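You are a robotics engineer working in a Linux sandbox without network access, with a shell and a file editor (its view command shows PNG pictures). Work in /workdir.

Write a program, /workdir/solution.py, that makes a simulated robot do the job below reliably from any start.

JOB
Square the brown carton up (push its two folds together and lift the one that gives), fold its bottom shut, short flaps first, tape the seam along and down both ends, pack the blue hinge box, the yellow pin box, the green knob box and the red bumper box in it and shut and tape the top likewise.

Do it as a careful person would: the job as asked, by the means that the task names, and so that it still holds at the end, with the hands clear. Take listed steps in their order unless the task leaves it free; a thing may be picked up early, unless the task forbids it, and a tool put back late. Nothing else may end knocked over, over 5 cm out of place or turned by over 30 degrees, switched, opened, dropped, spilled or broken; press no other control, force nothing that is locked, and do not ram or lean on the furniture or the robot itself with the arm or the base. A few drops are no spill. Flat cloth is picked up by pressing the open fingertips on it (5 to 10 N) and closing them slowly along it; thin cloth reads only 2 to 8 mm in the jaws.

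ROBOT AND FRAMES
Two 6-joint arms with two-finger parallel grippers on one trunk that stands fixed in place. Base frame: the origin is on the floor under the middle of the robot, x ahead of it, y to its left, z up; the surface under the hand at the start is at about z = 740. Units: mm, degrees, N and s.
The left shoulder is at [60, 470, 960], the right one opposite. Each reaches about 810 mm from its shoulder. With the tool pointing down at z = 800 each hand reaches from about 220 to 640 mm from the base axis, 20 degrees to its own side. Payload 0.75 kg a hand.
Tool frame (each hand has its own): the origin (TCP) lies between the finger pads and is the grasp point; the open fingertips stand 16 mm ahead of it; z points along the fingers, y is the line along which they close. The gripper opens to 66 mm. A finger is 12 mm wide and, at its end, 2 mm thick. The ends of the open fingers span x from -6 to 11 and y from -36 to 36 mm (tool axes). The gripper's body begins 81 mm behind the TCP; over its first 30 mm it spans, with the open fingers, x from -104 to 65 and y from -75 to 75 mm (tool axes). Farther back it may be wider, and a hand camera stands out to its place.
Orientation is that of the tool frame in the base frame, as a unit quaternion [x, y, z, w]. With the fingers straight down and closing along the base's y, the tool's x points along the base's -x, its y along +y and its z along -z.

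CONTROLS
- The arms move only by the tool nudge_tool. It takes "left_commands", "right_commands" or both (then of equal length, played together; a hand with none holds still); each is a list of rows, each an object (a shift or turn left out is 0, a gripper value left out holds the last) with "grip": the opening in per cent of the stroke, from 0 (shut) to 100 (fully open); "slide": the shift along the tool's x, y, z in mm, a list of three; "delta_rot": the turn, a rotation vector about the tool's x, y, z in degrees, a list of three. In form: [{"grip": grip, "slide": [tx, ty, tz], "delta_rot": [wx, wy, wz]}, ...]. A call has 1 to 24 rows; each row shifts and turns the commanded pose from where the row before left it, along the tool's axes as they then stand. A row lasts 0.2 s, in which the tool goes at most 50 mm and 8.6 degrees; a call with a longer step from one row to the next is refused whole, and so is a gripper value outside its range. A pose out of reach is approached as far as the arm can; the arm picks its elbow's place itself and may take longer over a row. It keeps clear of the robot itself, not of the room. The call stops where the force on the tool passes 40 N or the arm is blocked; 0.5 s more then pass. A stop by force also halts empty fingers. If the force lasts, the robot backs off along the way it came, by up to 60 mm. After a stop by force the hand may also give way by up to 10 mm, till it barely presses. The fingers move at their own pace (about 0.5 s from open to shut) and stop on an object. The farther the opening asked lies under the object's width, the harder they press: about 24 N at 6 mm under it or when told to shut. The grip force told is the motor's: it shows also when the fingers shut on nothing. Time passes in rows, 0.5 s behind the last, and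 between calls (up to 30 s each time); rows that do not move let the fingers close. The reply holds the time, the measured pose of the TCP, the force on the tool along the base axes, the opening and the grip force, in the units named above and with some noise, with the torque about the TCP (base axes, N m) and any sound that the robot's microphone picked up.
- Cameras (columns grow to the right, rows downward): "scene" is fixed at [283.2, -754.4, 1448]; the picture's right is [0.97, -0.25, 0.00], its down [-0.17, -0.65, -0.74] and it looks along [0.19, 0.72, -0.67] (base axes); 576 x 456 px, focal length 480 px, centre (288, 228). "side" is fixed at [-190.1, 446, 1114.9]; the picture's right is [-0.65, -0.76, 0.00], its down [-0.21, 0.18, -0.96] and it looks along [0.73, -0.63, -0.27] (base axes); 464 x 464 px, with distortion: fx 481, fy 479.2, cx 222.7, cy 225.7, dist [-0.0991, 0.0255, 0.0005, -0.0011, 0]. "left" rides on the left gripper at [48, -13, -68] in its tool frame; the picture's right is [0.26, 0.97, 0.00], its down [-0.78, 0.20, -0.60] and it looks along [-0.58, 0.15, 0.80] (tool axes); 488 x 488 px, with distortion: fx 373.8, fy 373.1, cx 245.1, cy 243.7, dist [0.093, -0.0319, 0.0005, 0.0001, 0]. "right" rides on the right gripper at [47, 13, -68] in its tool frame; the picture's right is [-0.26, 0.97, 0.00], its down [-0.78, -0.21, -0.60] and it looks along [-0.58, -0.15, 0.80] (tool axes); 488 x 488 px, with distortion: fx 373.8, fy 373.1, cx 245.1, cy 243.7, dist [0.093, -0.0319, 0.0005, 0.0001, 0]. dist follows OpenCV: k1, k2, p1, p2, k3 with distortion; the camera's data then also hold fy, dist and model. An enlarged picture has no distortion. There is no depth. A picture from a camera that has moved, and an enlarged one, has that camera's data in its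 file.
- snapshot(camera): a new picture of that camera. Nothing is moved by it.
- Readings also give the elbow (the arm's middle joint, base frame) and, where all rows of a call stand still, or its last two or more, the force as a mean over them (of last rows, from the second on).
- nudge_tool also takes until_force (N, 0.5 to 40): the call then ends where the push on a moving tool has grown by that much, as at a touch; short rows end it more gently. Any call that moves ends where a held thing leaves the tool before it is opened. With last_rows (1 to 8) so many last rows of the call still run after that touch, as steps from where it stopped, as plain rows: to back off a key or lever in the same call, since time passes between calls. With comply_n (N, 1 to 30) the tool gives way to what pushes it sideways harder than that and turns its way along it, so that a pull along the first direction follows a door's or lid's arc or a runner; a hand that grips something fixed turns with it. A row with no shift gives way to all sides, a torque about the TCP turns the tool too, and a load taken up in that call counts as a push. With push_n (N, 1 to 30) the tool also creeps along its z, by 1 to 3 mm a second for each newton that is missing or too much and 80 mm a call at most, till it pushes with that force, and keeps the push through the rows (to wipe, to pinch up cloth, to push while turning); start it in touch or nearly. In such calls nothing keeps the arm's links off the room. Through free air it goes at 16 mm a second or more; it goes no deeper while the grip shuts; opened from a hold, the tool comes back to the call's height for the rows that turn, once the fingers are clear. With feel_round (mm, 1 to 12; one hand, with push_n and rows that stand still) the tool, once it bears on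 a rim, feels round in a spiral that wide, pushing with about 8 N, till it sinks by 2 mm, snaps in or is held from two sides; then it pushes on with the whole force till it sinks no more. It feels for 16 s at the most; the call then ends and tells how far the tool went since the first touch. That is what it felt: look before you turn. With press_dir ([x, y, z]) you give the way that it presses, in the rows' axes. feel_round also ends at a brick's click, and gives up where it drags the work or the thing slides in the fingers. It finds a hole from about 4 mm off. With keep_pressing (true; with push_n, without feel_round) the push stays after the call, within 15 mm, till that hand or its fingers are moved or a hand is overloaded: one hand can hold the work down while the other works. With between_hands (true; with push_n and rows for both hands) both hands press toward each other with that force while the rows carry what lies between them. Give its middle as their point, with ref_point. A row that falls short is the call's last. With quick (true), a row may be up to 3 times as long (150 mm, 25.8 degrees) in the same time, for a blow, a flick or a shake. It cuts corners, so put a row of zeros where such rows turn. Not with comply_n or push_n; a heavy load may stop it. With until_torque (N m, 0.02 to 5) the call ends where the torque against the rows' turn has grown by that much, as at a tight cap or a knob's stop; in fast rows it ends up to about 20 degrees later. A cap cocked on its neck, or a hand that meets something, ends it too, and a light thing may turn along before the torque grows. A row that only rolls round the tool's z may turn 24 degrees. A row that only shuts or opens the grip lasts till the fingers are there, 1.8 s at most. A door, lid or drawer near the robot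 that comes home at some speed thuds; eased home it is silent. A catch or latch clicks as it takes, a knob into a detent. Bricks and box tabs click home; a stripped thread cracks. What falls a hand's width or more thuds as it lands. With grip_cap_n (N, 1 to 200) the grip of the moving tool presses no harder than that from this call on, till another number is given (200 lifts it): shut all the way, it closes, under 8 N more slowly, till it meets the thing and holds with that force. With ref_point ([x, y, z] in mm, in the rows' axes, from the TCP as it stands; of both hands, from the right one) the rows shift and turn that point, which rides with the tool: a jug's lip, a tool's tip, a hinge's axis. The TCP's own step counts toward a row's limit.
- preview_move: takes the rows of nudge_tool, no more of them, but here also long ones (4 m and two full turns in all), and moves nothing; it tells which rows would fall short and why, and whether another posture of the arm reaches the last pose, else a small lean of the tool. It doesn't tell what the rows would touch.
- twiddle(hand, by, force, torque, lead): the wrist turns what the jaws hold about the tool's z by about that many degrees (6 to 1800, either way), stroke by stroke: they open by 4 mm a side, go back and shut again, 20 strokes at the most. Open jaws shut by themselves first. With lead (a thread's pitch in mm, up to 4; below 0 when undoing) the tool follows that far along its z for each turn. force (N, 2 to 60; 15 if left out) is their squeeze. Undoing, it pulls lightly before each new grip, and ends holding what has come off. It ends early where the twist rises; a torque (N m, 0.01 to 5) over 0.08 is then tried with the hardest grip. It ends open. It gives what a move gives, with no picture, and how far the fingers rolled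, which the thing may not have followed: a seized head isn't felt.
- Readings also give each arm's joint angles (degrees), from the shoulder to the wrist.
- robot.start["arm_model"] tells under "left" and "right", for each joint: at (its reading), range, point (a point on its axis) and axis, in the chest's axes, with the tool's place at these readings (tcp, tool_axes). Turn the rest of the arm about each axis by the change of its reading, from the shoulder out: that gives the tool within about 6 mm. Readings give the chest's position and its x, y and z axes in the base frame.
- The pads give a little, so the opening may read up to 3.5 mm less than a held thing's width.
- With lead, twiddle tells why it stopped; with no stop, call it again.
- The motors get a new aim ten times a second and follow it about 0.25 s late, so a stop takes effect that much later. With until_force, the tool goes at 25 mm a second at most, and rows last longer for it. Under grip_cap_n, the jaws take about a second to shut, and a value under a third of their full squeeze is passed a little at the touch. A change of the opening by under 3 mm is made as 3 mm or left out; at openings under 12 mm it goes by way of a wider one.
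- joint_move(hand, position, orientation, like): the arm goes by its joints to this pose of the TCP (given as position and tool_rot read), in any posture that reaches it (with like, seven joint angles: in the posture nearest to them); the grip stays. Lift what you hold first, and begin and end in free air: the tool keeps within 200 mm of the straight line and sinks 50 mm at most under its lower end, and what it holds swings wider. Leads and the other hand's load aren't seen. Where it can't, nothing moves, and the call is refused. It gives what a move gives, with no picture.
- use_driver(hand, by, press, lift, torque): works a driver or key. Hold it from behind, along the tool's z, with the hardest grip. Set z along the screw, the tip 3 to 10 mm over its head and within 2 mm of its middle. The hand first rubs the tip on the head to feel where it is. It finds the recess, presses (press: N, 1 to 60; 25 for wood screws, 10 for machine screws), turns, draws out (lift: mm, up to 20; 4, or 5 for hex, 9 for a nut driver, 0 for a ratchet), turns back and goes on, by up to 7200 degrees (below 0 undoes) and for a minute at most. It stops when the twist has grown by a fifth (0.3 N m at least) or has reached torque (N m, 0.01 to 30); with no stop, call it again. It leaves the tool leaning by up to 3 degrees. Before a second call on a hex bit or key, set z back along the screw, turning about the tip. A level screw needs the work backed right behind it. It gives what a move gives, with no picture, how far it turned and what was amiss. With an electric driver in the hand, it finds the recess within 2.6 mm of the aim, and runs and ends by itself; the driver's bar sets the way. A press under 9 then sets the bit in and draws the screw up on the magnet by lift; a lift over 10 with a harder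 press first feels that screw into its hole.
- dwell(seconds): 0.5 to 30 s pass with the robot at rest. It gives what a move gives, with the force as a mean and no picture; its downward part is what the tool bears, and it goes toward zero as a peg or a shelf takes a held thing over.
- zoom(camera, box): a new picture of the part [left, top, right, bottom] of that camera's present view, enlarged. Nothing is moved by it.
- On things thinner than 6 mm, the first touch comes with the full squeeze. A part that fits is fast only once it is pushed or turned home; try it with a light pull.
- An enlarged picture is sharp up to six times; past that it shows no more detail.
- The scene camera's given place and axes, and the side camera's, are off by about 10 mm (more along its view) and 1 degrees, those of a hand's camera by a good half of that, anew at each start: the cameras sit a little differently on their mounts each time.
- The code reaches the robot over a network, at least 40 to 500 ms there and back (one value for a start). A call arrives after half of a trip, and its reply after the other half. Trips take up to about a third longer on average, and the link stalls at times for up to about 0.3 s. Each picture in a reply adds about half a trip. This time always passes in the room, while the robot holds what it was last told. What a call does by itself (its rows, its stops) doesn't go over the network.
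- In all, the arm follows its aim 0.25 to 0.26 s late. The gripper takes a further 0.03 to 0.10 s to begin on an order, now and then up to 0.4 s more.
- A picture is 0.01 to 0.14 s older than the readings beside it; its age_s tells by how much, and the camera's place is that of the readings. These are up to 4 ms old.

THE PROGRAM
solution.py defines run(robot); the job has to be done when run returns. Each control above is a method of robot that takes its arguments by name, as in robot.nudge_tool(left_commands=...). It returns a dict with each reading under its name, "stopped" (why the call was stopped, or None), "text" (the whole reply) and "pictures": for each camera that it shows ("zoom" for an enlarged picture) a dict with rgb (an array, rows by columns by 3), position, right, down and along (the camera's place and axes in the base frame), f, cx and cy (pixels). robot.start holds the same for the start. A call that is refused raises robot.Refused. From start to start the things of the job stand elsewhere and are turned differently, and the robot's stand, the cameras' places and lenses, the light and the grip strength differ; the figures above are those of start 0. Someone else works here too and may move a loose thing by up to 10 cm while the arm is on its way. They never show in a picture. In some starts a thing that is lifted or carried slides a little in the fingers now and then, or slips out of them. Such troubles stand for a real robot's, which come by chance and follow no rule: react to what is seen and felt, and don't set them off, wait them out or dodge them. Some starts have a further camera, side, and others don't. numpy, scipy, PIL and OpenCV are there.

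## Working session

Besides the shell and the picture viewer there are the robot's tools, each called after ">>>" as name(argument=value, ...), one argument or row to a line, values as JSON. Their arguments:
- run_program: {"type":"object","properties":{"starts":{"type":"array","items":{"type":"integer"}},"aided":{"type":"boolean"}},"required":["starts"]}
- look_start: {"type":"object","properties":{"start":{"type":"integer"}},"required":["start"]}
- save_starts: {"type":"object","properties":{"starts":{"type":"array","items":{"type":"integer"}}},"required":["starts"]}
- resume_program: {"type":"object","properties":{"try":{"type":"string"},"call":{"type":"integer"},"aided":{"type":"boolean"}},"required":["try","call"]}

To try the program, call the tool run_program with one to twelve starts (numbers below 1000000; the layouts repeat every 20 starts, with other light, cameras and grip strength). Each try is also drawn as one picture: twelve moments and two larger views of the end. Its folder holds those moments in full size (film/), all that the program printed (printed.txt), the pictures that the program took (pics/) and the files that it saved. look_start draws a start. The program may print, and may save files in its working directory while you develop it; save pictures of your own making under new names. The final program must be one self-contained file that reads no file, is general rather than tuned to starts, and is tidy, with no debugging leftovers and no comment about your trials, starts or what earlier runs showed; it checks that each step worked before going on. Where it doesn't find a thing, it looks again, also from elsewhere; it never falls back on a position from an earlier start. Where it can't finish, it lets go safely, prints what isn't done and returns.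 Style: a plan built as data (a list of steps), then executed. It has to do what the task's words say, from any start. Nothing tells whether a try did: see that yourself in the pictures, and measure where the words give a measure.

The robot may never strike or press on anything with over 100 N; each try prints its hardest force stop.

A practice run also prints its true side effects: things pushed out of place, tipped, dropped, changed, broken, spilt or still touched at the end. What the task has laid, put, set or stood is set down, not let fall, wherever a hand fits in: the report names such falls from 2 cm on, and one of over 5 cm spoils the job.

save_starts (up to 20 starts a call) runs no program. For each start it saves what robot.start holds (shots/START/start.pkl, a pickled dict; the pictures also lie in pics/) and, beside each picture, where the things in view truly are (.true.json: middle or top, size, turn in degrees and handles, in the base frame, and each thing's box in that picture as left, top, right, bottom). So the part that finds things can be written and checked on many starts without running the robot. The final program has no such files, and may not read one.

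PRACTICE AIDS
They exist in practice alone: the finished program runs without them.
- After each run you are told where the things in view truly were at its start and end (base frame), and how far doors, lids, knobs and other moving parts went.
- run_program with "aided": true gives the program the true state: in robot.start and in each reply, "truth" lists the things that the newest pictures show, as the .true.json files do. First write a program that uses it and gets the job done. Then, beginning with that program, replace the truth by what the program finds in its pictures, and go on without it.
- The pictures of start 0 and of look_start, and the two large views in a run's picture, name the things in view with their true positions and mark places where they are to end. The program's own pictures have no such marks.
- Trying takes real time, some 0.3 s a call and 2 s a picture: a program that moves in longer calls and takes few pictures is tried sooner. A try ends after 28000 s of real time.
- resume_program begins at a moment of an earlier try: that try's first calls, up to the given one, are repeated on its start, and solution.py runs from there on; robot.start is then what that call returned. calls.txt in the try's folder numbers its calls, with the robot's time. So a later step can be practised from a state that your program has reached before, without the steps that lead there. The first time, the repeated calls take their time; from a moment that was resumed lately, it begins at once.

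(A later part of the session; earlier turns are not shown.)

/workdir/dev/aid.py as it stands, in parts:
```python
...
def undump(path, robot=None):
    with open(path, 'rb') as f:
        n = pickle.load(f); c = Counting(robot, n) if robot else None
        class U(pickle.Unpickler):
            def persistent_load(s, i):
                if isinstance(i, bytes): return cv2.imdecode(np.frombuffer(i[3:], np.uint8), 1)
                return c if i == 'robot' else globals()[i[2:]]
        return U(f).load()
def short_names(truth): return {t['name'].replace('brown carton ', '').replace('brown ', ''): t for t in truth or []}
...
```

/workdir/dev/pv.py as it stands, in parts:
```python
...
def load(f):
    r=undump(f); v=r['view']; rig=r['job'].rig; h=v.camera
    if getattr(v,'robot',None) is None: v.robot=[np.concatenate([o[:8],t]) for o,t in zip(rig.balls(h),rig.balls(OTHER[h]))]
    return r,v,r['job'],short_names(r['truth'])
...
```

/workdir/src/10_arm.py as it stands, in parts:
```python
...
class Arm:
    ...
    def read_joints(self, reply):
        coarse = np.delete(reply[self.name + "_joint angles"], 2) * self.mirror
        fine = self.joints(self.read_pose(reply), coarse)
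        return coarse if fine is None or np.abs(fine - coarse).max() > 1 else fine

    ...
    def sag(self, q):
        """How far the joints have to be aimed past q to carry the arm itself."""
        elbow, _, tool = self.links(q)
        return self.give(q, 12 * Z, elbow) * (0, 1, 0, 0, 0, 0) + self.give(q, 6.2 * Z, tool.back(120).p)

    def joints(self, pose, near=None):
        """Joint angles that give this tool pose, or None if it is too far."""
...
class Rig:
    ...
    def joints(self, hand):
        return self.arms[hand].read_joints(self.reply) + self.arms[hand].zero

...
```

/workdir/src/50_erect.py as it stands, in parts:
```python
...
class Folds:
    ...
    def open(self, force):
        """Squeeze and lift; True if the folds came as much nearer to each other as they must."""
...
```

```bash
cd /workdir && sed -n 160,172p runs/092_start16/calls.txt | cut -c1-220; cat > tmp/q.py <<'E'
exec(open('/workdir/dev/pv.py').read())
job=undump('runs/092_start16/f170.ck')[0]
rig=job.rig
print(rig.reply['right_joint angles'], rig.aim['right'], rig.arms['right'].zero)
import pickle
s=pickle.load(open('shots/16/start.pkl','rb'))
print(s['arm_model']['right']['range'])
E
python3 tmp/q.py; grep -h "wedged twist" runs/09*/notes.txt runs/089*/notes.txt | cut -c1-150; grep -h calibrated runs/09*/notes.txt runs/08[89]*/notes.txt
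```

```text
160 334.6 s snapshot
161 337.8 s dwell
162 338.9 s nudge_tool
163 344.3 s nudge_tool
164 347.3 s nudge_tool
165 348.5 s nudge_tool
166 349.4 s nudge_tool
167 350.2 s nudge_tool
168 351.0 s nudge_tool
169 351.8 s nudge_tool
170 352.7 s joint_move
171 353.5 s nudge_tool
172 354.3 s nudge_tool
[40.6, 7.2, 0.0, 94.7, 1.3, 77.1, 170.5] [ 40.6   7.   94.6   1.2  77.1 170.6] [-0.1  0.4  0.2 -1.1  0.9  6.7]
[[-175.0, 175.0], [-104.0, 70.0], [0.0, 0.0], [2.0, 178.0], [-175.0, 175.0], [-105.0, 126.0], [-175.0, 175.0]]
#154 wedged twist -4 Re[1,1,1] f[-1,-1,-3] w55 | d[-2,-2,0] r[0,0,0] k2 u[88,-1,90,-1]
#619 wedged twist -8 Re[-2,0,0] f[2,1,-2] w60 | d[2,0,0] r[0,0,0] k-2 u[98,0,100,0]
#168 wedged twist -6 Re[1,-1,-1] f[-2,-2,1] w54 | d[-4,4,0] r[0,0,-1] k2 u[89,-1,92,-1]
#622 wedged twist 6 Re[-1,-1,2] f[-1,0,5] w58 | d[-1,3,0] r[0,0,-1] k-2 u[96,0,97,0]
#186 wedged twist -8 Re[1,-2,-1] f[-2,1,-3] w55 | d[-2,11,0] r[0,0,-1] k2 u[91,-1,93,-1]
#156 wedged twist -4 Re[1,0,2] f[-4,-4,4] w59 | d[-2,1,0] r[0,0,0] k2 u[89,0,93,0]
#582 wedged twist -7 Re[0,0,-2] f[-4,-2,8] w61 | d[1,0,0] r[0,0,0] k-2 u[97,1,99,0]
#160 wedged twist -3 Re[0,2,3] f[2,1,-10] w59 | d[-4,-2,0] r[0,0,0] k2 u[89,0,92,0]
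#608 wedged twist -7 Re[0,2,1] f[4,1,-7] w54 | d[-3,-3,0] r[0,0,1] k-2 u[98,-1,92,0]
   calibrated 2545 [-0.8  0.  -0.1  1.3 -0.3  0.7] [-0.9  0.  -0.3  1.7  1.5 -1.8]
   calibrated 2896 [-0.5  0.4 -0.2  0.4 -0.1  4.9] [-0.1  0.4  0.2 -1.1  0.9  6.7]
   calibrated 2132 [ 0.1 -0.   0.3  1.5  1.6 -1.8] [ 0.6  0.1  0.1 -0.2 -1.3  1.3]
   calibrated 3589 [-0.3  0.5 -0.1  2.7 -0.3 -0.2] [ 0.4  0.4 -0.4  0.7 -2.3  2.4]
   calibrated 3756 [ 1.6 -0.6 -0.1 -4.   1.2 -1.3] [ 0.8  0.  -0.4 -1.9  0.4 -1. ]
   calibrated 3531 [-0.9 -0.   0.2  3.5  1.5 -0.6] [ 0.8  0.1 -0.4 -1.2  1.1 -2.3]
   calibrated {'left': 1858,'right': 2596} [-0.8 -0.   0.3  2.8  0.9  1.6] [-1.5 -0.1 -0.2  4.3  1.8 -2.3]
   calibrated {'left': 2786,'right': 2872} [-1.2  0.  -0.3  2.3 -2.1  0.9] [-1.4 -0.2 -0.2  2.7  0.3 -1.7]
   calibrated {'left': 2356,'right': 2324} [-1.3 -0.2  0.2  3.2 -1.  -2.3] [ 0.5  0.2  0.3 -2.1 -1.  -0.4]
   calibrated {'left': 2472,'right': 1902} [-0.5 -0.3  0.3  0.5 -2.3 -2.4] [-1.1 -0.  -0.1  2.1  0.2 -3.4]
   calibrated {'left': 2597,'right': 1993} [-0.5 -0.3  0.2  0.5 -2.3 -2.4] [-1.2 -0.1 -0.1  2.1  0.2 -3.5]
   calibrated {'left': 1876,'right': 2038} [-0.   0.1 -0.1  1.5  1.5  0.9] [ 0.4 -0.   0.3 -0.3 -1.4 -1.2]
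   calibrated {'left': 354,'right': 2084} [ 3.1  3.1 -5.3 -0.8 -1.8  5.8] [-3.1 -0.1 -0.3 -2.8  1.  10.2]
   calibrated {'left': 2483,'right': 4523} [-0.3  0.4  0.   2.7 -0.3 -2.8] [ 0.4  0.4 -0.4  0.7 -2.3  2.5]
```

```bash
cd /workdir && cat > tmp/q.py <<'E'
exec(open('/workdir/dev/pv.py').read())
import glob
for f in sorted(glob.glob('runs/092_start*/06.ck')+glob.glob('runs/092_start*/27.ck')+glob.glob('runs/092_start16/f*.ck')):
    job=undump(f)[0]; rig=job.rig; arm=rig.arms['right']
    print(f, rig.reply['right_joint angles'], rig.aim['right'], 'sent', arm.joints(rig.sent['right'],rig.aim['right']), 'trim',rig.trim['right'], arm.zero[5])
E
python3 tmp/q.py; grep -h "text:" runs/09[012]*/notes.txt | cut -c1-220
```

```text
runs/092_start15/06.ck [41.8, 10.9, 0.0, 102.1, -1.4, 65.6, -171.9] [  42.    10.8  102.2   -1.7   65.6 -171.6] sent [  41.7   10.8  102.4   -1.5   65.5 -172. ] trim [0. 0. 0. 0. 0. 0.] -1.7506300377537687
runs/092_start15/27.ck [39.3, 19.3, 0.0, 110.2, -1.6, 49.2, -170.9] [  39.2   19.4  109.8   -1.7   49.4 -171.7] sent [  39.7   18.6  110.6   -2.1   48.8 -170.6] trim [ 0.3 -0.7  0.6 -0.3 -0.5  0.8] -1.7506300377537687
runs/092_start16/f170.ck [40.6, 7.2, 0.0, 94.7, 1.3, 77.1, 170.5] [ 40.6   7.   94.6   1.2  77.1 170.6] sent [ 40.6   7.   94.6   1.2  77.1 170.6] trim [0. 0. 0. 0. 0. 0.] 6.729817471465422
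runs/092_start16/f187.ck [41.1, 6.8, 0.0, 94.6, 1.7, 77.0, 170.5] [ 41.1   6.5  94.5   1.6  77.  170.6] sent [ 41.1   6.5  94.5   1.6  77.  170.6] trim [0. 0. 0. 0. 0. 0.] 6.729817471465422
runs/092_start16/f204.ck [40.5, 7.4, 0.0, 94.3, 1.6, 77.1, 170.5] [ 40.5   7.1  94.2   1.6  77.1 170.6] sent [ 40.5   7.1  94.2   1.6  77.1 170.6] trim [0. 0. 0. 0. 0. 0.] 6.729817471465422
runs/092_start16/f221.ck [40.5, 7.4, 0.0, 94.5, 1.7, 77.0, 170.5] [ 40.5   7.1  94.4   1.8  77.2 170.5] sent [ 40.5   7.1  94.4   1.8  77.2 170.5] trim [0. 0. 0. 0. 0. 0.] 6.729817471465422
runs/092_start4/06.ck [40.4, 11.1, 0.0, 102.1, 0.6, 67.7, -172.7] [  40.8   11.   101.9    0.2   68.2 -172.4] sent [  40.6   11.   102.     0.4   68.  -172.7] trim [0. 0. 0. 0. 0. 0.] 1.2838554464560898
runs/092_start4/27.ck [37.9, 19.1, 0.0, 109.5, 0.0, 52.4, 172.1] [ 37.8  19.6 109.4   0.2  52.1 171.9] sent [ 38.1  17.2 109.2   0.2  52.4 172.3] trim [ 0.1 -1.  -0.2  0.1  0.4  0.1] 1.2838554464560898
runs/092_start7/06.ck [40.6, 11.0, 0.0, 102.7, -0.8, 69.0, -171.6] [  40.7   10.9  102.5   -0.7   68.9 -171.7] sent [  40.8   10.7  102.9   -0.2   69.1 -172.6] trim [ 0.  -0.   0.2  0.4  0.2 -0.6] 2.420945864968875
runs/092_start8/06.ck [40.4, 10.4, 0.0, 102.3, 1.7, 67.0, -171.7] [  40.5   10.5  102.3    1.9   67.2 -171.9] sent [  40.4   10.1  102.1    1.6   67.5 -171.9] trim [ 0.  -0.3 -0.3 -0.2  0.5  0.2] -1.031794100767557
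runs/092_start8/27.ck [37.9, 18.9, 0.0, 110.1, 1.7, 51.0, -171.2] [  37.9   18.7  110.1    1.9   51.3 -171.8] sent [  38.    17.9  110.2    2.    51.4 -171.7] trim [-0.1 -0.6 -0.1  0.2  0.3  0.2] -1.031794100767557
runs/092_start9/06.ck [40.2, 10.3, 0.0, 102.7, 1.6, 65.6, -172.0] [  40.3   10.5  102.7    1.2   65.8 -172.1] sent [  40.3   10.8  103.     1.3   65.5 -172.9] trim [ 0.2  0.3  0.1 -0.  -0.2 -0.5] -2.2866967214945313
runs/092_start9/27.ck [37.6, 19.2, 0.0, 109.2, 1.2, 50.1, -172.6] [  37.6   19.5  109.7    1.2   49.9 -172.2] sent [  37.4   19.   108.7    0.5   49.5 -172.2] trim [-0.1  0.6 -0.5 -0.5 -0.2  0.2] -2.2866967214945313
   #169 text: ['right hand out of reach,approached as far as the arm can: row 1 (row 1: joint 6 at its end (1 is at the shoulder); short by 6.0 mm and 1.0 degrees)']
   #186 text: ['right hand out of reach,approached as far as the arm can: row 1 (row 1: joint 6 at its end (1 is at the shoulder); short by 3.0 mm and 2.0 degrees)']
   #203 text: ['right hand out of reach,approached as far as the arm can: row 1 (row 1: joint 6 at its end (1 is at the shoulder); short by 5.0 mm and 1.0 degrees)']
   #220 text: ['right hand out of reach,approached as far as the arm can: row 1 (row 1: joint 6 at its end (1 is at the shoulder); short by 3.0 mm and 1.0 degrees)']
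   #248 text: ["left hand out of reach,approached as far as the arm can: row 1 (row 1: the arm can't take that pose from this posture; short by 45.0 mm and 7.0 degrees)"]
```

```bash
cd /workdir && cat > tmp/q.py <<'E'
exec(open('/workdir/dev/pv.py').read())
import glob
for f in sorted(glob.glob('runs/092_start16/see_*.pk'))[:16]:
    d=undump(f); T=short_names(d['truth'])
    k=[k for k in T if 'yellow' in k]
    print(f[-20:], [(T[n]['centre'],T[n]['yaw']) for n in k])
E
python3 tmp/q.py; grep -n "== 16" -B8 -A22 runs/092_start7/notes.txt | cut -c1-220 | head -60
```

```text
rt16/see_045_blue.pk [([397.0, 59.0, 764.0], -69.0)]
16/see_045_carton.pk [([397.0, 59.0, 764.0], -69.0)]
t16/see_045_green.pk [([397.0, 59.0, 764.0], -69.0)]
art16/see_045_red.pk [([397.0, 59.0, 764.0], -69.0)]
rt16/see_045_tape.pk [([397.0, 59.0, 764.0], -69.0)]
16/see_045_yellow.pk [([397.0, 59.0, 764.0], -69.0)]
16/see_049_carton.pk [([397.0, 59.0, 764.0], -69.0)]
rt16/see_049_tape.pk [([397.0, 59.0, 764.0], -69.0)]
rt16/see_052_tape.pk [([397.0, 59.0, 764.0], -69.0)]
16/see_056_carton.pk [([397.0, 59.0, 764.0], -69.0)]
16/see_071_carton.pk [([397.0, 59.0, 764.0], -69.0)]
16/see_084_carton.pk [([397.0, 59.0, 764.0], -69.0)]
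16/see_108_carton.pk [([421.0, 78.0, 764.0], -69.0)]
16/see_129_carton.pk [([421.0, 78.0, 764.0], -69.0)]
16/see_132_carton.pk [([421.0, 78.0, 764.0], -69.0)]
16/see_147_carton.pk [([421.0, 78.0, 764.0], -69.0)]
114-#321 saw carton q0.21 at[381,-193,876] 128 moved[-1,2] -0 err[6,5,0] 0.4 k2/2 u[90,90,90,90]/[90,90,90,90]
115-   tape True [32,33,34,36,34,36,37,39]
116-   tape True [38,40,36,38,38]
117--- 15.ck call 323 14s peak13 [375,-198,876] yaw128 k2 u[90,90,90,90]
118-== 15 see that the tape gun lies where it did
119-#326 saw tape q0.29 at[497,-567,769] 0 moved[10,-7] -0 err[10,3,0] 1.2
120-#326 gun back 12 mm 0 deg
121--- 16.ck call 327 4s peak15 
122:== 16 lay the carton on its side
123-FAILED 16 lay the carton on its side at #331: the right hand cannot reach [ 443. -347.  923.]
124-#331 let go
125-#331 failed Le[1,0,0] f[-1,2,2] w34 | d[0,8,0] r[0,0,0] k2 u[90,90,90,90]
126-#340 let go done | d[0,8,0] r[0,0,0] k2 u[90,90,90,90]
127-#344 saw carton q0.25 at[382,-194,876] 129 moved[2,-1] 0 err[8,4,0] 0.7 k2/2 u[90,90,90,90]/[90,90,90,90]
128:== 16 lay the carton on its side
129-FAILED 16 lay the carton on its side at #348: the right hand cannot reach [ 445. -348.  923.]
130-#348 let go
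131-#348 failed Le[0,-1,-1] f[2,-4,0] w34 Re[-2,2,1] f[-5,-7,7] w34 | d[1,9,0] r[0,0,-1] k2 u[90,90,90,90]
132-#356 let go done | d[1,9,0] r[0,0,-1] k2 u[90,90,90,90]
133-#360 saw carton q0.25 at[382,-194,876] 129 moved[0,0] 0 err[8,4,0] 0.7 k2/2 u[90,90,90,90]/[90,90,90,90]
134:== 16 lay the carton on its side
135-FAILED 16 lay the carton on its side at #364: the right hand cannot reach [ 445. -348.  923.]
136-#364 let go
137-#364 failed Le[0,0,1] f[-1,2,-1] w34 Re[-2,3,2] f[-3,-5,4] w34 | d[2,9,0] r[0,0,-1] k2 u[90,90,90,90]
138-#372 let go done | d[1,9,0] r[0,0,-1] k2 u[90,90,90,90]
139-#376 saw carton q0.25 at[382,-193,876] 129 moved[0,0] -0 err[8,5,0] 0.7 k2/2 u[90,90,90,90]/[90,90,90,90]
140:== 16 lay the carton on its side
141-FAILED 16 lay the carton on its side at #380: the right hand cannot reach [ 445. -347.  923.]
142-#380 let go
143-#380 failed Le[0,0,0] f[1,-4,0] w34 Re[1,3,3] f[-4,-5,4] w34 | d[1,9,0] r[0,0,-1] k2 u[90,90,90,90]
```

```bash
cd /workdir && grep -n "== 29" -A120 runs/092_start9/notes.txt | cut -c1-250
```

```text
226:== 29 hold the top shut
227--- 30.ck call 656 2s peak21 [405,-204,792] yaw131 k-2 u[90,90,90,90]
228-== 30 take the tape gun
229-#659 saw tape q0.27 at[481,-602,769] 33 moved[1,-1] 0
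230-#666 glance tape True q0.22 moved[0,0,2] 0 err[-1,-3,2] 1.0
231-#667 at the thing Le[-3,-5,4] f[3,-5,-21] w66 Re[3,-1,3] f[0,0,-14] w50 | d[-4,-2,0] r[0,0,0] k-2 u[90,90,90,90]
232-#670 hold[-41,-15,1] phi45 tw-1 roller[-421,70,-70] Le[-2,-5,4] f[3,-5,-21] w66 Re[3,-1,3] f[1,-1,-14] w22 | d[-4,-2,0] r[0,0,0] k-2 u[90,90,90,90] | roller[-419,69,-75] lean91
233-#673 hold[-40,-15,1] phi47 tw0 roller[-301,211,-75] Le[-2,-5,4] f[3,-5,-22] w66 | d[-4,-2,0] r[0,0,0] k-2 u[90,90,90,90] | roller[-304,216,-79] lean-21
234-#675 hold[-41,-15,1] phi47 tw0 roller[-216,1,-50] Le[-2,-5,4] f[3,-4,-21] w66 Re[0,-2,12] f[16,3,-22] w22 | d[-4,-2,0] r[0,0,0] k-2 u[90,90,90,90] | roller[-219,-2,-52] lean1
235--- 31.ck call 676 78s peak22 [405,-204,792] yaw131 k-2 u[90,90,90,90]
236-== 31 tape the top's first end
237-   #682 heard rip
238-   #683 heard rip
239-#684 hold[-41,-15,1] phi47 tw-8 roller[-135,2,-35] Le[0,-4,4] f[5,-8,-29] w66 Re[3,-1,0] f[3,8,-6] w24 | d[-4,-1,0] r[0,0,0] k-2 u[90,90,90,90] | roller[-138,-5,-38] lean-12
240-   #685 heard rip
241-#685 wall top Le[0,-4,4] f[5,-7,-29] w66 Re[3,0,1] f[4,8,-7] w24 | d[-4,-1,0] r[0,0,0] k-2 u[90,90,90,90] | roller[-139,-6,-5] lean-12
242--- 32.ck call 688 34s peak27 [405,-204,792] yaw131 k-2 u[90,90,90,90]
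243-== 32 tape the top's seam
244-#690 hold[-44,-15,1] phi48 tw-0 roller[-118,-5,34] Le[0,-3,4] f[4,-8,-33] w66 Re[1,2,7] f[20,6,-18] w22 | d[-4,-1,0] r[0,0,0] k-2 u[90,90,90,90] | roller[-122,-8,33] lean12
245-   #697 heard rip
246-#698 hold[-44,-15,0] phi48 tw-1 roller[-116,-2,13] Le[-1,-4,4] f[4,-9,-32] w66 Re[1,-1,1] f[14,5,-21] w22 | d[-4,-1,0] r[0,0,0] k-2 u[90,90,90,90] | roller[-120,-5,12] lean12
247-   #699 heard rip,rip
248-#700 hold[-44,-15,0] phi48 tw-0 roller[-48,0,13] Le[-1,-4,4] f[5,-9,-33] w66 Re[-1,0,1] f[7,2,-10] w22 | d[-4,-1,0] r[0,0,0] k-2 u[90,90,90,90] | roller[-51,-4,12] lean11
249-#701 left off Le[-2,-1,-8] f[5,-9,-6] w66 Re[-2,0,2] f[5,2,-10] w22 | d[-4,-1,0] r[0,0,0] k-2 u[90,90,90,90] | roller[-51,-4,12] lean11
250-   #707 heard rip,rip
251-#708 hold[-44,-15,0] phi48 tw-0 roller[29,-1,13] Le[0,-3,5] f[-5,9,-13] w0 Re[-2,0,1] f[-1,-2,2] w22 | d[-4,-1,0] r[0,0,0] k-2 u[90,90,90,90] | roller[27,-4,12] lean11
252-   #709 heard rip,rip
253-#710 hold[-44,-15,0] phi48 tw-0 roller[112,-2,13] Le[0,-3,5] f[-5,9,-12] w0 Re[-3,2,1] f[5,6,-8] w22 | d[-4,-1,0] r[0,0,0] k-2 u[90,90,90,90] | roller[109,-8,12] lean11
254-#710 rolled Le[0,-3,5] f[-5,9,-12] w0 Re[-3,2,1] f[5,6,-8] w22 | d[-4,-1,0] r[0,0,0] k-2 u[90,90,90,90] | roller[109,-8,12] lean11
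255--- 33.ck call 712 87s peak28 [405,-204,792] yaw131 k-2 u[90,90,90,90]
256-== 33 tape the top's last end
257-#715 hold[-45,-15,1] phi47 tw-0 roller[166,-20,7] Le[0,-3,5] f[-5,10,-12] w0 Re[-7,10,18] f[1,2,-1] w22 | d[-4,-1,0] r[0,0,0] k-2 u[90,90,90,90] | roller[164,-23,10] lean62
258-#717 hold[-45,-15,2] phi46 tw-1 roller[165,-21,-8] Le[0,-3,5] f[-5,10,-12] w0 Re[-6,10,18] f[1,2,-3] w22 | d[-4,-1,0] r[0,0,0] k-2 u[90,90,90,90] | roller[164,-20,-6] lean62
259-#719 hold[-45,-15,1] phi47 tw4 roller[136,-15,-7] Le[0,-3,4] f[-5,9,-20] w0 Re[-6,11,17] f[4,-4,3] w22 | d[-4,-2,0] r[0,0,0] k-2 u[90,90,90,90] | roller[134,-17,-4] lean63
260-#721 hold[-45,-15,1] phi47 tw5 roller[136,-15,-44] Le[-1,-3,4] f[-5,8,-20] w0 Re[-7,11,16] f[5,-1,-1] w22 | d[-4,-2,0] r[0,0,0] k-2 u[90,90,90,90] | roller[135,-16,-42] lean63
261-FAILED 33 tape the top's last end at #721: the tape does not take on the last end
262-#721 let go
263-#721 failed Le[-1,-3,4] f[-5,8,-20] w0 Re[-7,11,16] f[5,-1,-1] w22 | d[-4,-2,0] r[0,0,0] k-2 u[90,90,90,90] | roller[135,-16,-42] lean63
264-   #722 heard snap
265-#724 hold[-46,-15,1] phi48 tw2 roller[-172,7,47] Le[-2,-3,4] f[-6,10,-19] w0 Re[0,-4,-5] f[11,4,-11] w22 | d[-4,-2,0] r[0,0,0] k-2 u[90,90,90,90] | roller[-173,6,46] lean-14
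266-#730 down Le[-2,-3,4] f[-5,8,-19] w0 Re[3,10,3] f[2,-2,-27] w22 | d[-4,-2,0] r[0,0,0] k-2 u[90,90,90,90] | roller[-406,61,-77] lean89
267-#740 let go done | d[-4,-2,0] r[0,0,0] k-2 u[90,90,90,90]
268-#744 saw carton q0.17 at[400,-200,792] 131 moved[-1,2] 0 err[-5,4,0] 0.4 k-0/-2 u[81,55,82,70]/[90,90,90,90]
269:== 29 hold the top shut
270--- 30.ck call 749 11s peak22 [405,-204,792] yaw131 k-2 u[90,90,90,90]
271-== 30 take the tape gun
272-#752 saw tape q0.28 at[481,-590,769] 33 moved[1,11] 2
273-#762 glance tape True q0.24 moved[0,-1,2] 1 err[0,-2,2] 1.4
274-#763 at the thing Le[-2,-5,4] f[5,-9,-23] w66 Re[2,1,3] f[2,-2,-12] w50 | d[-6,-1,0] r[0,0,0] k-2 u[90,90,90,90]
275-#766 hold[-40,-15,0] phi45 tw0 roller[-412,62,-70] Le[-2,-5,4] f[5,-8,-23] w66 Re[3,1,3] f[3,-1,-14] w22 | d[-6,-1,0] r[0,0,0] k-2 u[90,90,90,90] | roller[-406,60,-75] lean91
276-#769 hold[-39,-15,1] phi46 tw0 roller[-293,204,-77] Le[-2,-5,4] f[4,-8,-22] w66 | d[-6,-1,0] r[0,0,0] k-2 u[90,90,90,90] | roller[-295,205,-80] lean-21
277-#771 hold[-40,-15,1] phi47 tw0 roller[-215,0,-51] Le[-2,-5,4] f[6,-12,-23] w66 Re[1,-1,10] f[12,2,-17] w22 | d[-6,-1,0] r[0,0,0] k-2 u[90,90,90,90] | roller[-216,-4,-53] lean1
278--- 31.ck call 772 86s peak21 [405,-204,792] yaw131 k-2 u[90,90,90,90]
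279-== 31 tape the top's first end
280-   #776 heard rip
281-#778 hold[-40,-15,1] phi47 tw-8 roller[-137,6,-38] Le[1,-4,4] f[4,-6,-25] w66 Re[2,-4,-2] f[1,7,-5] w24 | d[-6,-1,0] r[0,0,0] k-2 u[90,90,90,90] | roller[-138,-3,-41] lean-12
282-   #779 heard rip,rip
283-#779 wall top Le[1,-4,4] f[5,-8,-26] w66 Re[3,-5,-2] f[3,8,-6] w24 | d[-6,-1,0] r[0,0,0] k-2 u[90,90,90,90] | roller[-138,-2,-3] lean-12
284--- 32.ck call 782 33s peak27 [405,-204,792] yaw131 k-2 u[90,90,90,90]
285-== 32 tape the top's seam
286-#784 hold[-43,-15,0] phi47 tw-1 roller[-122,-1,30] Le[2,-4,4] f[3,-7,-33] w66 Re[2,-2,3] f[22,7,-16] w22 | d[-6,-1,0] r[0,0,0] k-2 u[90,90,90,90] | roller[-124,-4,28] lean12
287-   #791 heard rip
288-#792 hold[-43,-15,0] phi47 tw-1 roller[-113,-2,13] Le[1,-4,4] f[3,-7,-34] w66 Re[0,0,1] f[19,6,-24] w22 | d[-6,-1,0] r[0,0,0] k-2 u[90,90,90,90] | roller[-113,-6,12] lean11
289-   #793 heard rip,rip
290-#794 hold[-43,-15,0] phi47 tw-1 roller[-48,0,13] Le[0,-4,4] f[3,-8,-34] w66 Re[0,0,1] f[11,5,-9] w22 | d[-6,-1,0] r[0,0,0] k-2 u[90,90,90,90] | roller[-48,-4,12] lean11
291-#795 left off Le[0,-1,-8] f[6,-11,-5] w66 Re[-2,1,2] f[9,3,-9] w22 | d[-6,-1,0] r[0,0,0] k-2 u[90,90,90,90] | roller[-44,-5,13] lean10
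292-   #801 heard rip,rip
293-#802 hold[-43,-15,0] phi47 tw-0 roller[30,0,13] Le[1,-4,5] f[-4,8,-12] w0 Re[-3,0,1] f[2,0,2] w22 | d[-6,-1,0] r[0,0,0] k-2 u[90,90,90,90] | roller[28,-4,12] lean11
294-   #803 heard rip
295-#804 hold[-43,-15,0] phi47 tw-0 roller[116,-1,13] Le[2,-4,4] f[-3,6,-12] w0 Re[-4,3,1] f[7,8,-6] w22 | d[-6,-1,0] r[0,0,0] k-2 u[90,90,90,90] | roller[115,-5,12] lean10
296-#804 rolled Le[2,-4,4] f[-3,6,-12] w0 Re[-4,3,1] f[7,8,-6] w22 | d[-6,-1,0] r[0,0,0] k-2 u[90,90,90,90] | roller[115,-5,12] lean10
297--- 33.ck call 806 87s peak28 [405,-204,792] yaw131 k-2 u[90,90,90,90]
298-== 33 tape the top's last end
299-#809 hold[-49,-15,1] phi47 tw0 roller[162,-17,4] Le[2,-4,5] f[-4,7,-11] w0 Re[-7,10,20] f[2,4,-2] w22 | d[-6,-1,0] r[0,0,0] k-2 u[90,90,90,90] | roller[163,-19,5] lean61
300-#811 hold[-50,-15,1] phi47 tw0 roller[168,-18,-6] Le[2,-4,5] f[-3,6,-10] w0 Re[-6,10,20] f[1,2,0] w22 | d[-6,-1,0] r[0,0,0] k-2 u[90,90,90,90] | roller[169,-19,-4] lean61
301-#813 hold[-49,-15,1] phi47 tw1 roller[120,-15,12] Le[2,-4,4] f[-5,8,-20] w0 Re[1,7,21] f[4,2,-1] w22 | d[-6,-1,0] r[0,0,0] k-2 u[90,90,90,90] | roller[117,-18,13] lean67
302-FAILED 33 tape the top's last end at #813: the roller has missed the last end
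303-#813 let go
304-#813 failed Le[2,-4,4] f[-5,8,-20] w0 Re[1,7,21] f[4,2,-1] w22 | d[-6,-1,0] r[0,0,0] k-2 u[90,90,90,90] | roller[117,-18,13] lean67
305-   #814 heard snap
306-#816 hold[-49,-15,1] phi47 tw1 roller[-174,6,51] Le[1,-3,4] f[-4,7,-20] w0 Re[0,-5,-2] f[16,5,-13] w22 | d[-6,-1,0] r[0,0,0] k-2 u[90,90,90,90] | roller[-174,4,49] lean-14
307-#822 down Le[0,-3,4] f[-5,9,-20] w0 Re[2,8,3] f[3,-2,-24] w22 | d[-6,-1,0] r[0,0,0] k-2 u[90,90,90,90] | roller[-409,59,-71] lean102
308-#833 let go done | d[-6,-1,0] r[0,0,0] k-2 u[90,90,90,90]
309-#837 saw carton q0.17 at[400,-200,792] 131 moved[0,0] -0 err[-5,4,0] 0.4 k-0/-2 u[80,55,82,70]/[90,90,90,90]
310:== 29 hold the top shut
311--- 30.ck call 842 9s peak22 [405,-204,792] yaw131 k-2 u[90,90,90,90]
312-== 30 take the tape gun
313-#845 saw tape q0.28 at[483,-591,769] 33 moved[3,10] 1
314-#854 glance tape True q0.24 moved[0,-1,2] 1 err[0,-2,2] 1.2
315-#855 at the thing Le[-2,-5,4] f[7,-13,-24] w66 Re[3,0,2] f[2,-1,-13] w50 | d[-6,-1,0] r[0,0,0] k-2 u[90,90,90,90]
316-#858 hold[-40,-15,-1] phi45 tw-1 roller[-414,61,-70] Le[-2,-5,4] f[7,-13,-24] w66 Re[4,-1,2] f[3,-1,-15] w22 | d[-6,-1,0] r[0,0,0] k-2 u[90,90,90,90] | roller[-408,58,-75] lean91
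317-#861 hold[-40,-15,-1] phi46 tw-0 roller[-294,203,-78] Le[-1,-5,4] f[7,-13,-23] w66 | d[-6,-1,0] r[0,0,0] k-2 u[90,90,90,90] | roller[-295,205,-80] lean-21
318-#863 hold[-40,-15,-1] phi46 tw-0 roller[-216,-1,-51] Le[-1,-5,4] f[7,-13,-25] w66 Re[3,0,11] f[19,4,-18] w22 | d[-6,-1,0] r[0,0,0] k-2 u[90,90,90,90] | roller[-217,-7,-53] lean1
319--- 31.ck call 864 83s peak22 [405,-204,792] yaw131 k-2 u[90,90,90,90]
320-== 31 tape the top's first end
321-   #870 heard rip
322-   #871 heard rip
323-#872 hold[-40,-15,-1] phi46 tw-8 roller[-138,2,-37] Le[2,-4,4] f[4,-6,-28] w66 Re[3,-2,-1] f[1,8,-6] w24 | d[-6,-1,0] r[0,0,0] k-2 u[90,90,90,90] | roller[-139,-5,-40] lean-12
324-   #873 heard rip
325-#873 wall top Le[2,-4,4] f[3,-5,-28] w66 Re[2,-3,0] f[3,8,-8] w24 | d[-6,-1,0] r[0,0,0] k-2 u[90,90,90,90] | roller[-138,-5,-3] lean-12
326--- 32.ck call 876 41s peak27 [405,-204,792] yaw131 k-2 u[90,90,90,90]
327-== 32 tape the top's seam
328-#878 hold[-42,-15,-1] phi48 tw-0 roller[-117,1,33] Le[2,-4,4] f[3,-7,-31] w66 Re[1,0,5] f[30,10,-24] w22 | d[-6,-1,0] r[0,0,0] k-2 u[90,90,90,90] | roller[-118,-3,32] lean12
329-#886 hold[-42,-15,-1] phi48 tw-0 roller[-116,-5,13] Le[1,-4,4] f[2,-4,-29] w66 Re[3,0,1] f[18,7,-25] w22 | d[-6,-1,0] r[0,0,0] k-2 u[90,90,90,90] | roller[-116,-9,12] lean12
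330-   #887 heard rip,rip
331-#888 hold[-42,-15,-1] phi48 tw-0 roller[-47,-4,13] Le[1,-4,4] f[2,-5,-29] w66 Re[0,2,1] f[5,2,-9] w22 | d[-6,-1,0] r[0,0,0] k-2 u[90,90,90,90] | roller[-48,-6,12] lean11
332-#889 left off Le[0,-1,-7] f[4,-8,-1] w66 Re[-1,2,2] f[7,3,-10] w22 | d[-6,-1,0] r[0,0,0] k-2 u[90,90,90,90] | roller[-48,-6,12] lean11
333-   #895 heard rip,rip
334-#896 hold[-42,-15,-1] phi48 tw-0 roller[31,-4,13] Le[2,-3,5] f[-3,5,-11] w0 Re[-2,3,1] f[1,0,-1] w22 | d[-6,-1,0] r[0,0,0] k-2 u[90,90,90,90] | roller[30,-8,12] lean11
335-   #897 heard rip,rip
336-#898 hold[-42,-15,-1] phi48 tw-0 roller[117,-3,13] Le[2,-3,5] f[-2,4,-10] w0 Re[-4,5,1] f[7,9,-4] w22 | d[-6,-1,0] r[0,0,0] k-2 u[90,90,90,90] | roller[118,-9,12] lean10
337-#898 rolled Le[2,-3,5] f[-2,4,-10] w0 Re[-4,5,1] f[7,9,-4] w22 | d[-6,-1,0] r[0,0,0] k-2 u[90,90,90,90] | roller[118,-9,12] lean10
338--- 33.ck call 900 83s peak26 [405,-204,792] yaw131 k-2 u[90,90,90,90]
339-== 33 tape the top's last end
340-#903 hold[-43,-15,1] phi47 tw-1 roller[169,-25,7] Le[3,-3,5] f[-2,4,-11] w0 Re[-8,12,18] f[1,1,0] w22 | d[-6,-1,0] r[0,0,0] k-2 u[90,90,90,90] | roller[170,-26,9] lean61
341-#905 hold[-42,-15,-1] phi48 tw0 roller[172,-16,-10] Le[3,-3,5] f[-2,4,-11] w0 Re[-7,13,18] f[0,0,0] w22 | d[-6,-1,0] r[0,0,0] k-2 u[90,90,90,90] | roller[171,-21,-8] lean61
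342-#907 hold[-44,-15,0] phi47 tw3 roller[135,-26,-6] Le[3,-3,4] f[-6,9,-18] w0 Re[-6,13,16] f[3,-3,3] w22 | d[-6,-1,0] r[0,0,0] k-2 u[90,90,90,90] | roller[136,-26,-4] lean64
343-#909 hold[-43,-15,0] phi47 tw3 roller[134,-20,-42] Le[2,-3,4] f[-4,6,-19] w0 Re[-5,12,17] f[4,-2,0] w22 | d[-6,-1,0] r[0,0,0] k-2 u[90,90,90,90] | roller[135,-22,-41] lean64
344-FAILED 33 tape the top's last end at #909: the tape does not take on the last end
345-#909 let go
346-#909 failed Le[2,-3,4] f[-4,6,-19] w0 Re[-5,12,17] f[4,-2,0] w22 | d[-6,-1,0] r[0,0,0] k-2 u[90,90,90,90] | roller[135,-22,-41] lean64
```

```bash
cd /workdir && for r in 092_start4 092_start7 092_start8 092_start9 092_start15 089_start3 091_start3 088_start0 088_start2; do echo "# $r"; grep -E "== [0-9]+ tape the .* last end" -A4 runs/$r/notes.txt | grep -E "hold\[" | sed -E 's/hold\[[^]]*\] phi[0-9]+ //; s/ Le\[[^]]*\] f\[[^]]*\] w[0-9]+//; s/\| d.*\| /| /' | cut -c1-130 | head -8; done
```

```text
# 092_start4
#276 tw0 roller[155,1,-5] Re[0,0,8] f[0,2,3] w22 | roller[154,1,-2] lean62
#278 tw10 roller[137,2,-15] Re[-1,2,8] f[3,-8,6] w25 | roller[135,10,-12] lean58
#724 tw0 roller[154,0,-7] Re[1,-1,5] f[-1,-3,5] w22 | roller[152,-5,-6] lean61
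#726 tw10 roller[137,-1,-18] Re[-2,2,6] f[3,-10,8] w25 | roller[136,4,-16] lean57
# 092_start7
#289 tw-1 roller[145,2,-4] Re[4,-3,3] f[0,1,3] w22 | roller[144,1,-6] lean62
#291 tw10 roller[139,1,-20] Re[-4,3,1] f[4,-11,8] w24 | roller[135,8,-20] lean57
#293 tw10 roller[139,2,-38] Re[-6,4,6] f[6,-7,4] w24 | roller[135,9,-38] lean58
# 092_start8
#260 tw-1 roller[151,-2,-3] Re[0,-1,6] f[0,-1,5] w22 | roller[149,-5,-1] lean63
#262 tw-1 roller[151,-3,-11] Re[0,0,4] f[0,-1,4] w22 | roller[151,-5,-11] lean63
#264 tw8 roller[137,-6,-19] Re[-4,3,7] f[3,-9,6] w24 | roller[134,-1,-16] lean59
#683 tw-0 roller[151,0,-7] Re[2,0,3] f[0,0,3] w22 | roller[146,-4,-3] lean63
#685 tw7 roller[137,-5,-13] Re[-7,6,2] f[4,-11,10] w23 | roller[134,-5,-11] lean60
# 092_start9
#263 tw-1 roller[154,-3,-4] Re[-1,1,6] f[0,-2,5] w22 | roller[152,-4,-2] lean62
#265 tw8 roller[137,-2,-11] Re[-5,4,6] f[4,-7,6] w24 | roller[133,3,-9] lean59
#715 tw-0 roller[166,-20,7] Re[-7,10,18] f[1,2,-1] w22 | roller[164,-23,10] lean62
#717 tw-1 roller[165,-21,-8] Re[-6,10,18] f[1,2,-3] w22 | roller[164,-20,-6] lean62
#719 tw4 roller[136,-15,-7] Re[-6,11,17] f[4,-4,3] w22 | roller[134,-17,-4] lean63
#721 tw5 roller[136,-15,-44] Re[-7,11,16] f[5,-1,-1] w22 | roller[135,-16,-42] lean63
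#809 tw0 roller[162,-17,4] Re[-7,10,20] f[2,4,-2] w22 | roller[163,-19,5] lean61
#811 tw0 roller[168,-18,-6] Re[-6,10,20] f[1,2,0] w22 | roller[169,-19,-4] lean61
# 092_start15
#256 tw0 roller[153,-3,-9] Re[2,-1,4] f[-1,-3,5] w22 | roller[151,-7,-5] lean63
#258 tw10 roller[135,-1,-18] Re[-1,1,6] f[3,-9,6] w25 | roller[135,4,-16] lean57
#723 tw0 roller[157,-2,-7] Re[-2,0,7] f[0,0,5] w22 | roller[156,-7,-4] lean62
#725 tw7 roller[135,-2,-12] Re[-4,3,5] f[3,-9,10] w23 | roller[135,-8,-9] lean60
# 089_start3
#267 tw0 roller[156,2,-9] Re[-3,0,2] f[1,2,3] w22 | roller[153,0,-8] lean62
#269 tw8 roller[136,-1,-15] Re[-5,3,3] f[4,-7,7] w24 | roller[134,4,-14] lean59
#754 tw0 roller[160,-10,4] Re[-2,7,15] f[0,0,0] w22 | roller[156,-15,6] lean63
#756 tw1 roller[107,-7,23] Re[9,0,15] f[2,2,0] w22 | roller[102,-12,27] lean70
#758 tw-9 roller[91,-13,12] Re[12,6,32] f[2,2,-18] w24 | roller[89,-21,14] lean83
# 091_start3
# 088_start0
#248 tw-1 roller[152,-2,-5] Re[-1,-1,6] f[0,-1,5] w22 | roller[150,2,-2] lean62
#250 tw9 roller[135,0,-15] Re[-3,3,5] f[3,-8,7] w24 | roller[136,12,-15] lean57
#630 tw-0 roller[150,-2,-8] Re[4,1,5] f[-1,0,4] w22 | roller[150,-2,-7] lean61
#632 tw9 roller[136,-4,-14] Re[-2,6,5] f[4,-7,7] w24 | roller[136,3,-13] lean58
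# 088_start2
#267 tw-3 roller[150,-3,-1] Re[0,1,4] f[0,-3,5] w22 | roller[151,2,-2] lean64
#269 tw6 roller[132,-2,-7] Re[-5,5,5] f[4,-10,8] w24 | roller[135,9,-9] lean61
#627 tw-3 roller[151,0,0] Re[-4,1,2] f[2,1,3] w22 | roller[152,6,-2] lean64
#629 tw6 roller[135,11,-9] Re[-9,4,1] f[6,-8,8] w24 | roller[134,7,-9] lean62
```

```bash
cd /workdir && cat > tmp/q.py <<'E'
exec(open('/workdir/dev/pv.py').read())
import glob
for f in ['092_start9/31','092_start9/32','092_start9/33','092_start9/f721','092_start9/11','092_start9/12','092_start4/31','092_start4/32','092_start4/33','092_start8/32','092_start8/33','092_start15/32','092_start15/33']:
    job=undump(f'runs/{f}.ck')[0]; rig=job.rig; arm=rig.arms['right']
    q=arm.read_joints(rig.reply); s=arm.joints(rig.sent['right'],rig.aim['right'])
    print(f, 'q',q,'q-aim',q-rig.aim['right'], 'sent-aim', s-rig.aim['right'], 'trim',rig.trim['right'], 'sag',arm.sag(q))
E
python3 tmp/q.py
```

```text
092_start9/31 q [ -2.1  12.5 102.4  51.3  37.9 -73.2] q-aim [-0.1 -0.7 -0.6  0.6  0.1 -0.2] sent-aim [ 0.6 -0.9 -1.7 -0.1 -1.2 -0.2] trim [ 0.4 -0.2 -0.4 -0.9 -1.2  0.3] sag [ 0.  -0.9 -0.5  0.3 -0.1 -0. ]
092_start9/32 q [ 19.1  -8.3 111.8  20.   28.9 -37.4] q-aim [-0.6 -0.3  0.   3.1 -0.4 -4. ] sent-aim [ 1.  -1.1 -0.5 -1.4 -1.9  0.1] trim [ 0.7  0.4  0.  -1.3 -1.2  0.1] sag [ 0.  -0.5 -0.6  0.1 -0.2 -0. ]
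092_start9/33 q [ 63.1  -7.2 115.1 -42.3  33.9  48. ] q-aim [ 1.2  0.2  0.3 -2.9 -0.6  3.2] sent-aim [ 1.5  1.5 -0.6 -3.6 -0.9  3.5] trim [ 1.1  1.  -0.3 -3.7 -1.1  3.2] sag [ 0.  -0.6 -0.6 -0.2 -0.1 -0. ]
092_start9/f721 q [ 94.5  41.2  88.6 -78.6  82.3  59.9] q-aim [ 1.1 -0.8  0.  -3.8  0.2  1.1] sent-aim [-0.8 -0.1 -0.  -4.3  0.5  0.5] trim [ 0.8  0.8 -0.3 -3.  -0.6  2.5] sag [ 0.  -1.3 -0.4 -0.5  0.2  0. ]
092_start9/11 q [ 23.1 -14.6 102.2   7.2  43.  -20.8] q-aim [ 0.1 -0.4  0.5  0.1 -0.6 -0.6] sent-aim [ 0.7 -1.7 -0.4 -0.4 -1.3 -0.2] trim [ 0.5 -0.3  0.2 -0.2 -0.6 -0.2] sag [ 0.  -0.4 -0.6  0.1 -0.2 -0. ]
092_start9/12 q [ 66.6  -8.9  99.3 -34.1  52.4  38.6] q-aim [-0.1  0.5 -0.5 -0.8  0.2  0.7] sent-aim [ 0.7  0.8 -0.7 -0.5  0.   1.2] trim [ 0.2  0.2 -0.3 -0.8 -0.2  0.8] sag [ 0.  -0.5 -0.6 -0.3 -0.2  0. ]
092_start4/31 q [ -1.7  10.6 106.8  50.5  37.3 -76.9] q-aim [ 0.3 -0.1  0.3 -0.3 -0.9  0. ] sent-aim [-0.3 -1.  -1.3 -0.2 -0.6  0.1] trim [ 0.  -0.3 -0.1 -0.9 -0.6  0.6] sag [ 0.  -0.9 -0.5  0.3 -0.1  0. ]
092_start4/32 q [ 21.5  -9.4 112.    9.3  32.3 -28.7] q-aim [-0.1 -0.1  0.1 -0.4 -0.3  0.4] sent-aim [ 0.1 -1.9 -0.9 -1.  -0.4  0.9] trim [-0.1 -0.4 -0.4 -0.8  0.2  0.9] sag [ 0.  -0.5 -0.6  0.1 -0.2 -0. ]
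092_start4/33 q [ 62.9  -5.1 109.7 -37.3  42.9  40.3] q-aim [-0.4  0.1 -0.1 -0.4 -0.1  0.5] sent-aim [ 0.2  0.3 -1.   0.3  0.7  0.3] trim [-0.2 -0.3 -0.6  0.2  0.5 -0.1] sag [ 0.  -0.6 -0.5 -0.2 -0.1 -0. ]
092_start8/32 q [ 20.5 -10.6 113.9  12.5  29.7 -28.5] q-aim [ 0.   0.2 -0.  -0.4 -0.8 -0.1] sent-aim [ 0.3 -1.7 -0.7 -0.9 -0.9  0.3] trim [ 0.  -0.3 -0.2 -0.7 -0.2  0.3] sag [ 0.  -0.5 -0.6  0.1 -0.2 -0. ]
092_start8/33 q [ 63.4  -7.1 113.4 -39.4  39.5  46.2] q-aim [-0.2  0.1 -0.1 -0.3  0.1  0.1] sent-aim [ 0.3 -0.  -0.4  0.5  0.3 -0.2] trim [-0.1 -0.6  0.   0.4  0.1 -0.5] sag [ 0.  -0.6 -0.5 -0.2 -0.1  0. ]
092_start15/32 q [ 22.  -10.6 114.2  11.5  29.  -31. ] q-aim [-0.1  0.3 -0.8  0.3  0.7 -0.9] sent-aim [ 0.3 -2.  -0.6  0.  -0.7 -0.6] trim [ 0.  -0.5 -0.   0.1 -0.  -0.7] sag [ 0.  -0.5 -0.6  0.1 -0.2 -0. ]
092_start15/33 q [ 65.5  -8.2 115.3 -43.3  36.4  47.4] q-aim [-0.3 -0.3  0.3  0.2 -0.7 -0.2] sent-aim [ 0.6 -0.   0.1 -0.1 -0.4  0.6] trim [ 0.2 -0.6  0.5 -0.3 -0.6  0.3] sag [ 0.  -0.5 -0.6 -0.2 -0.1  0. ]
```

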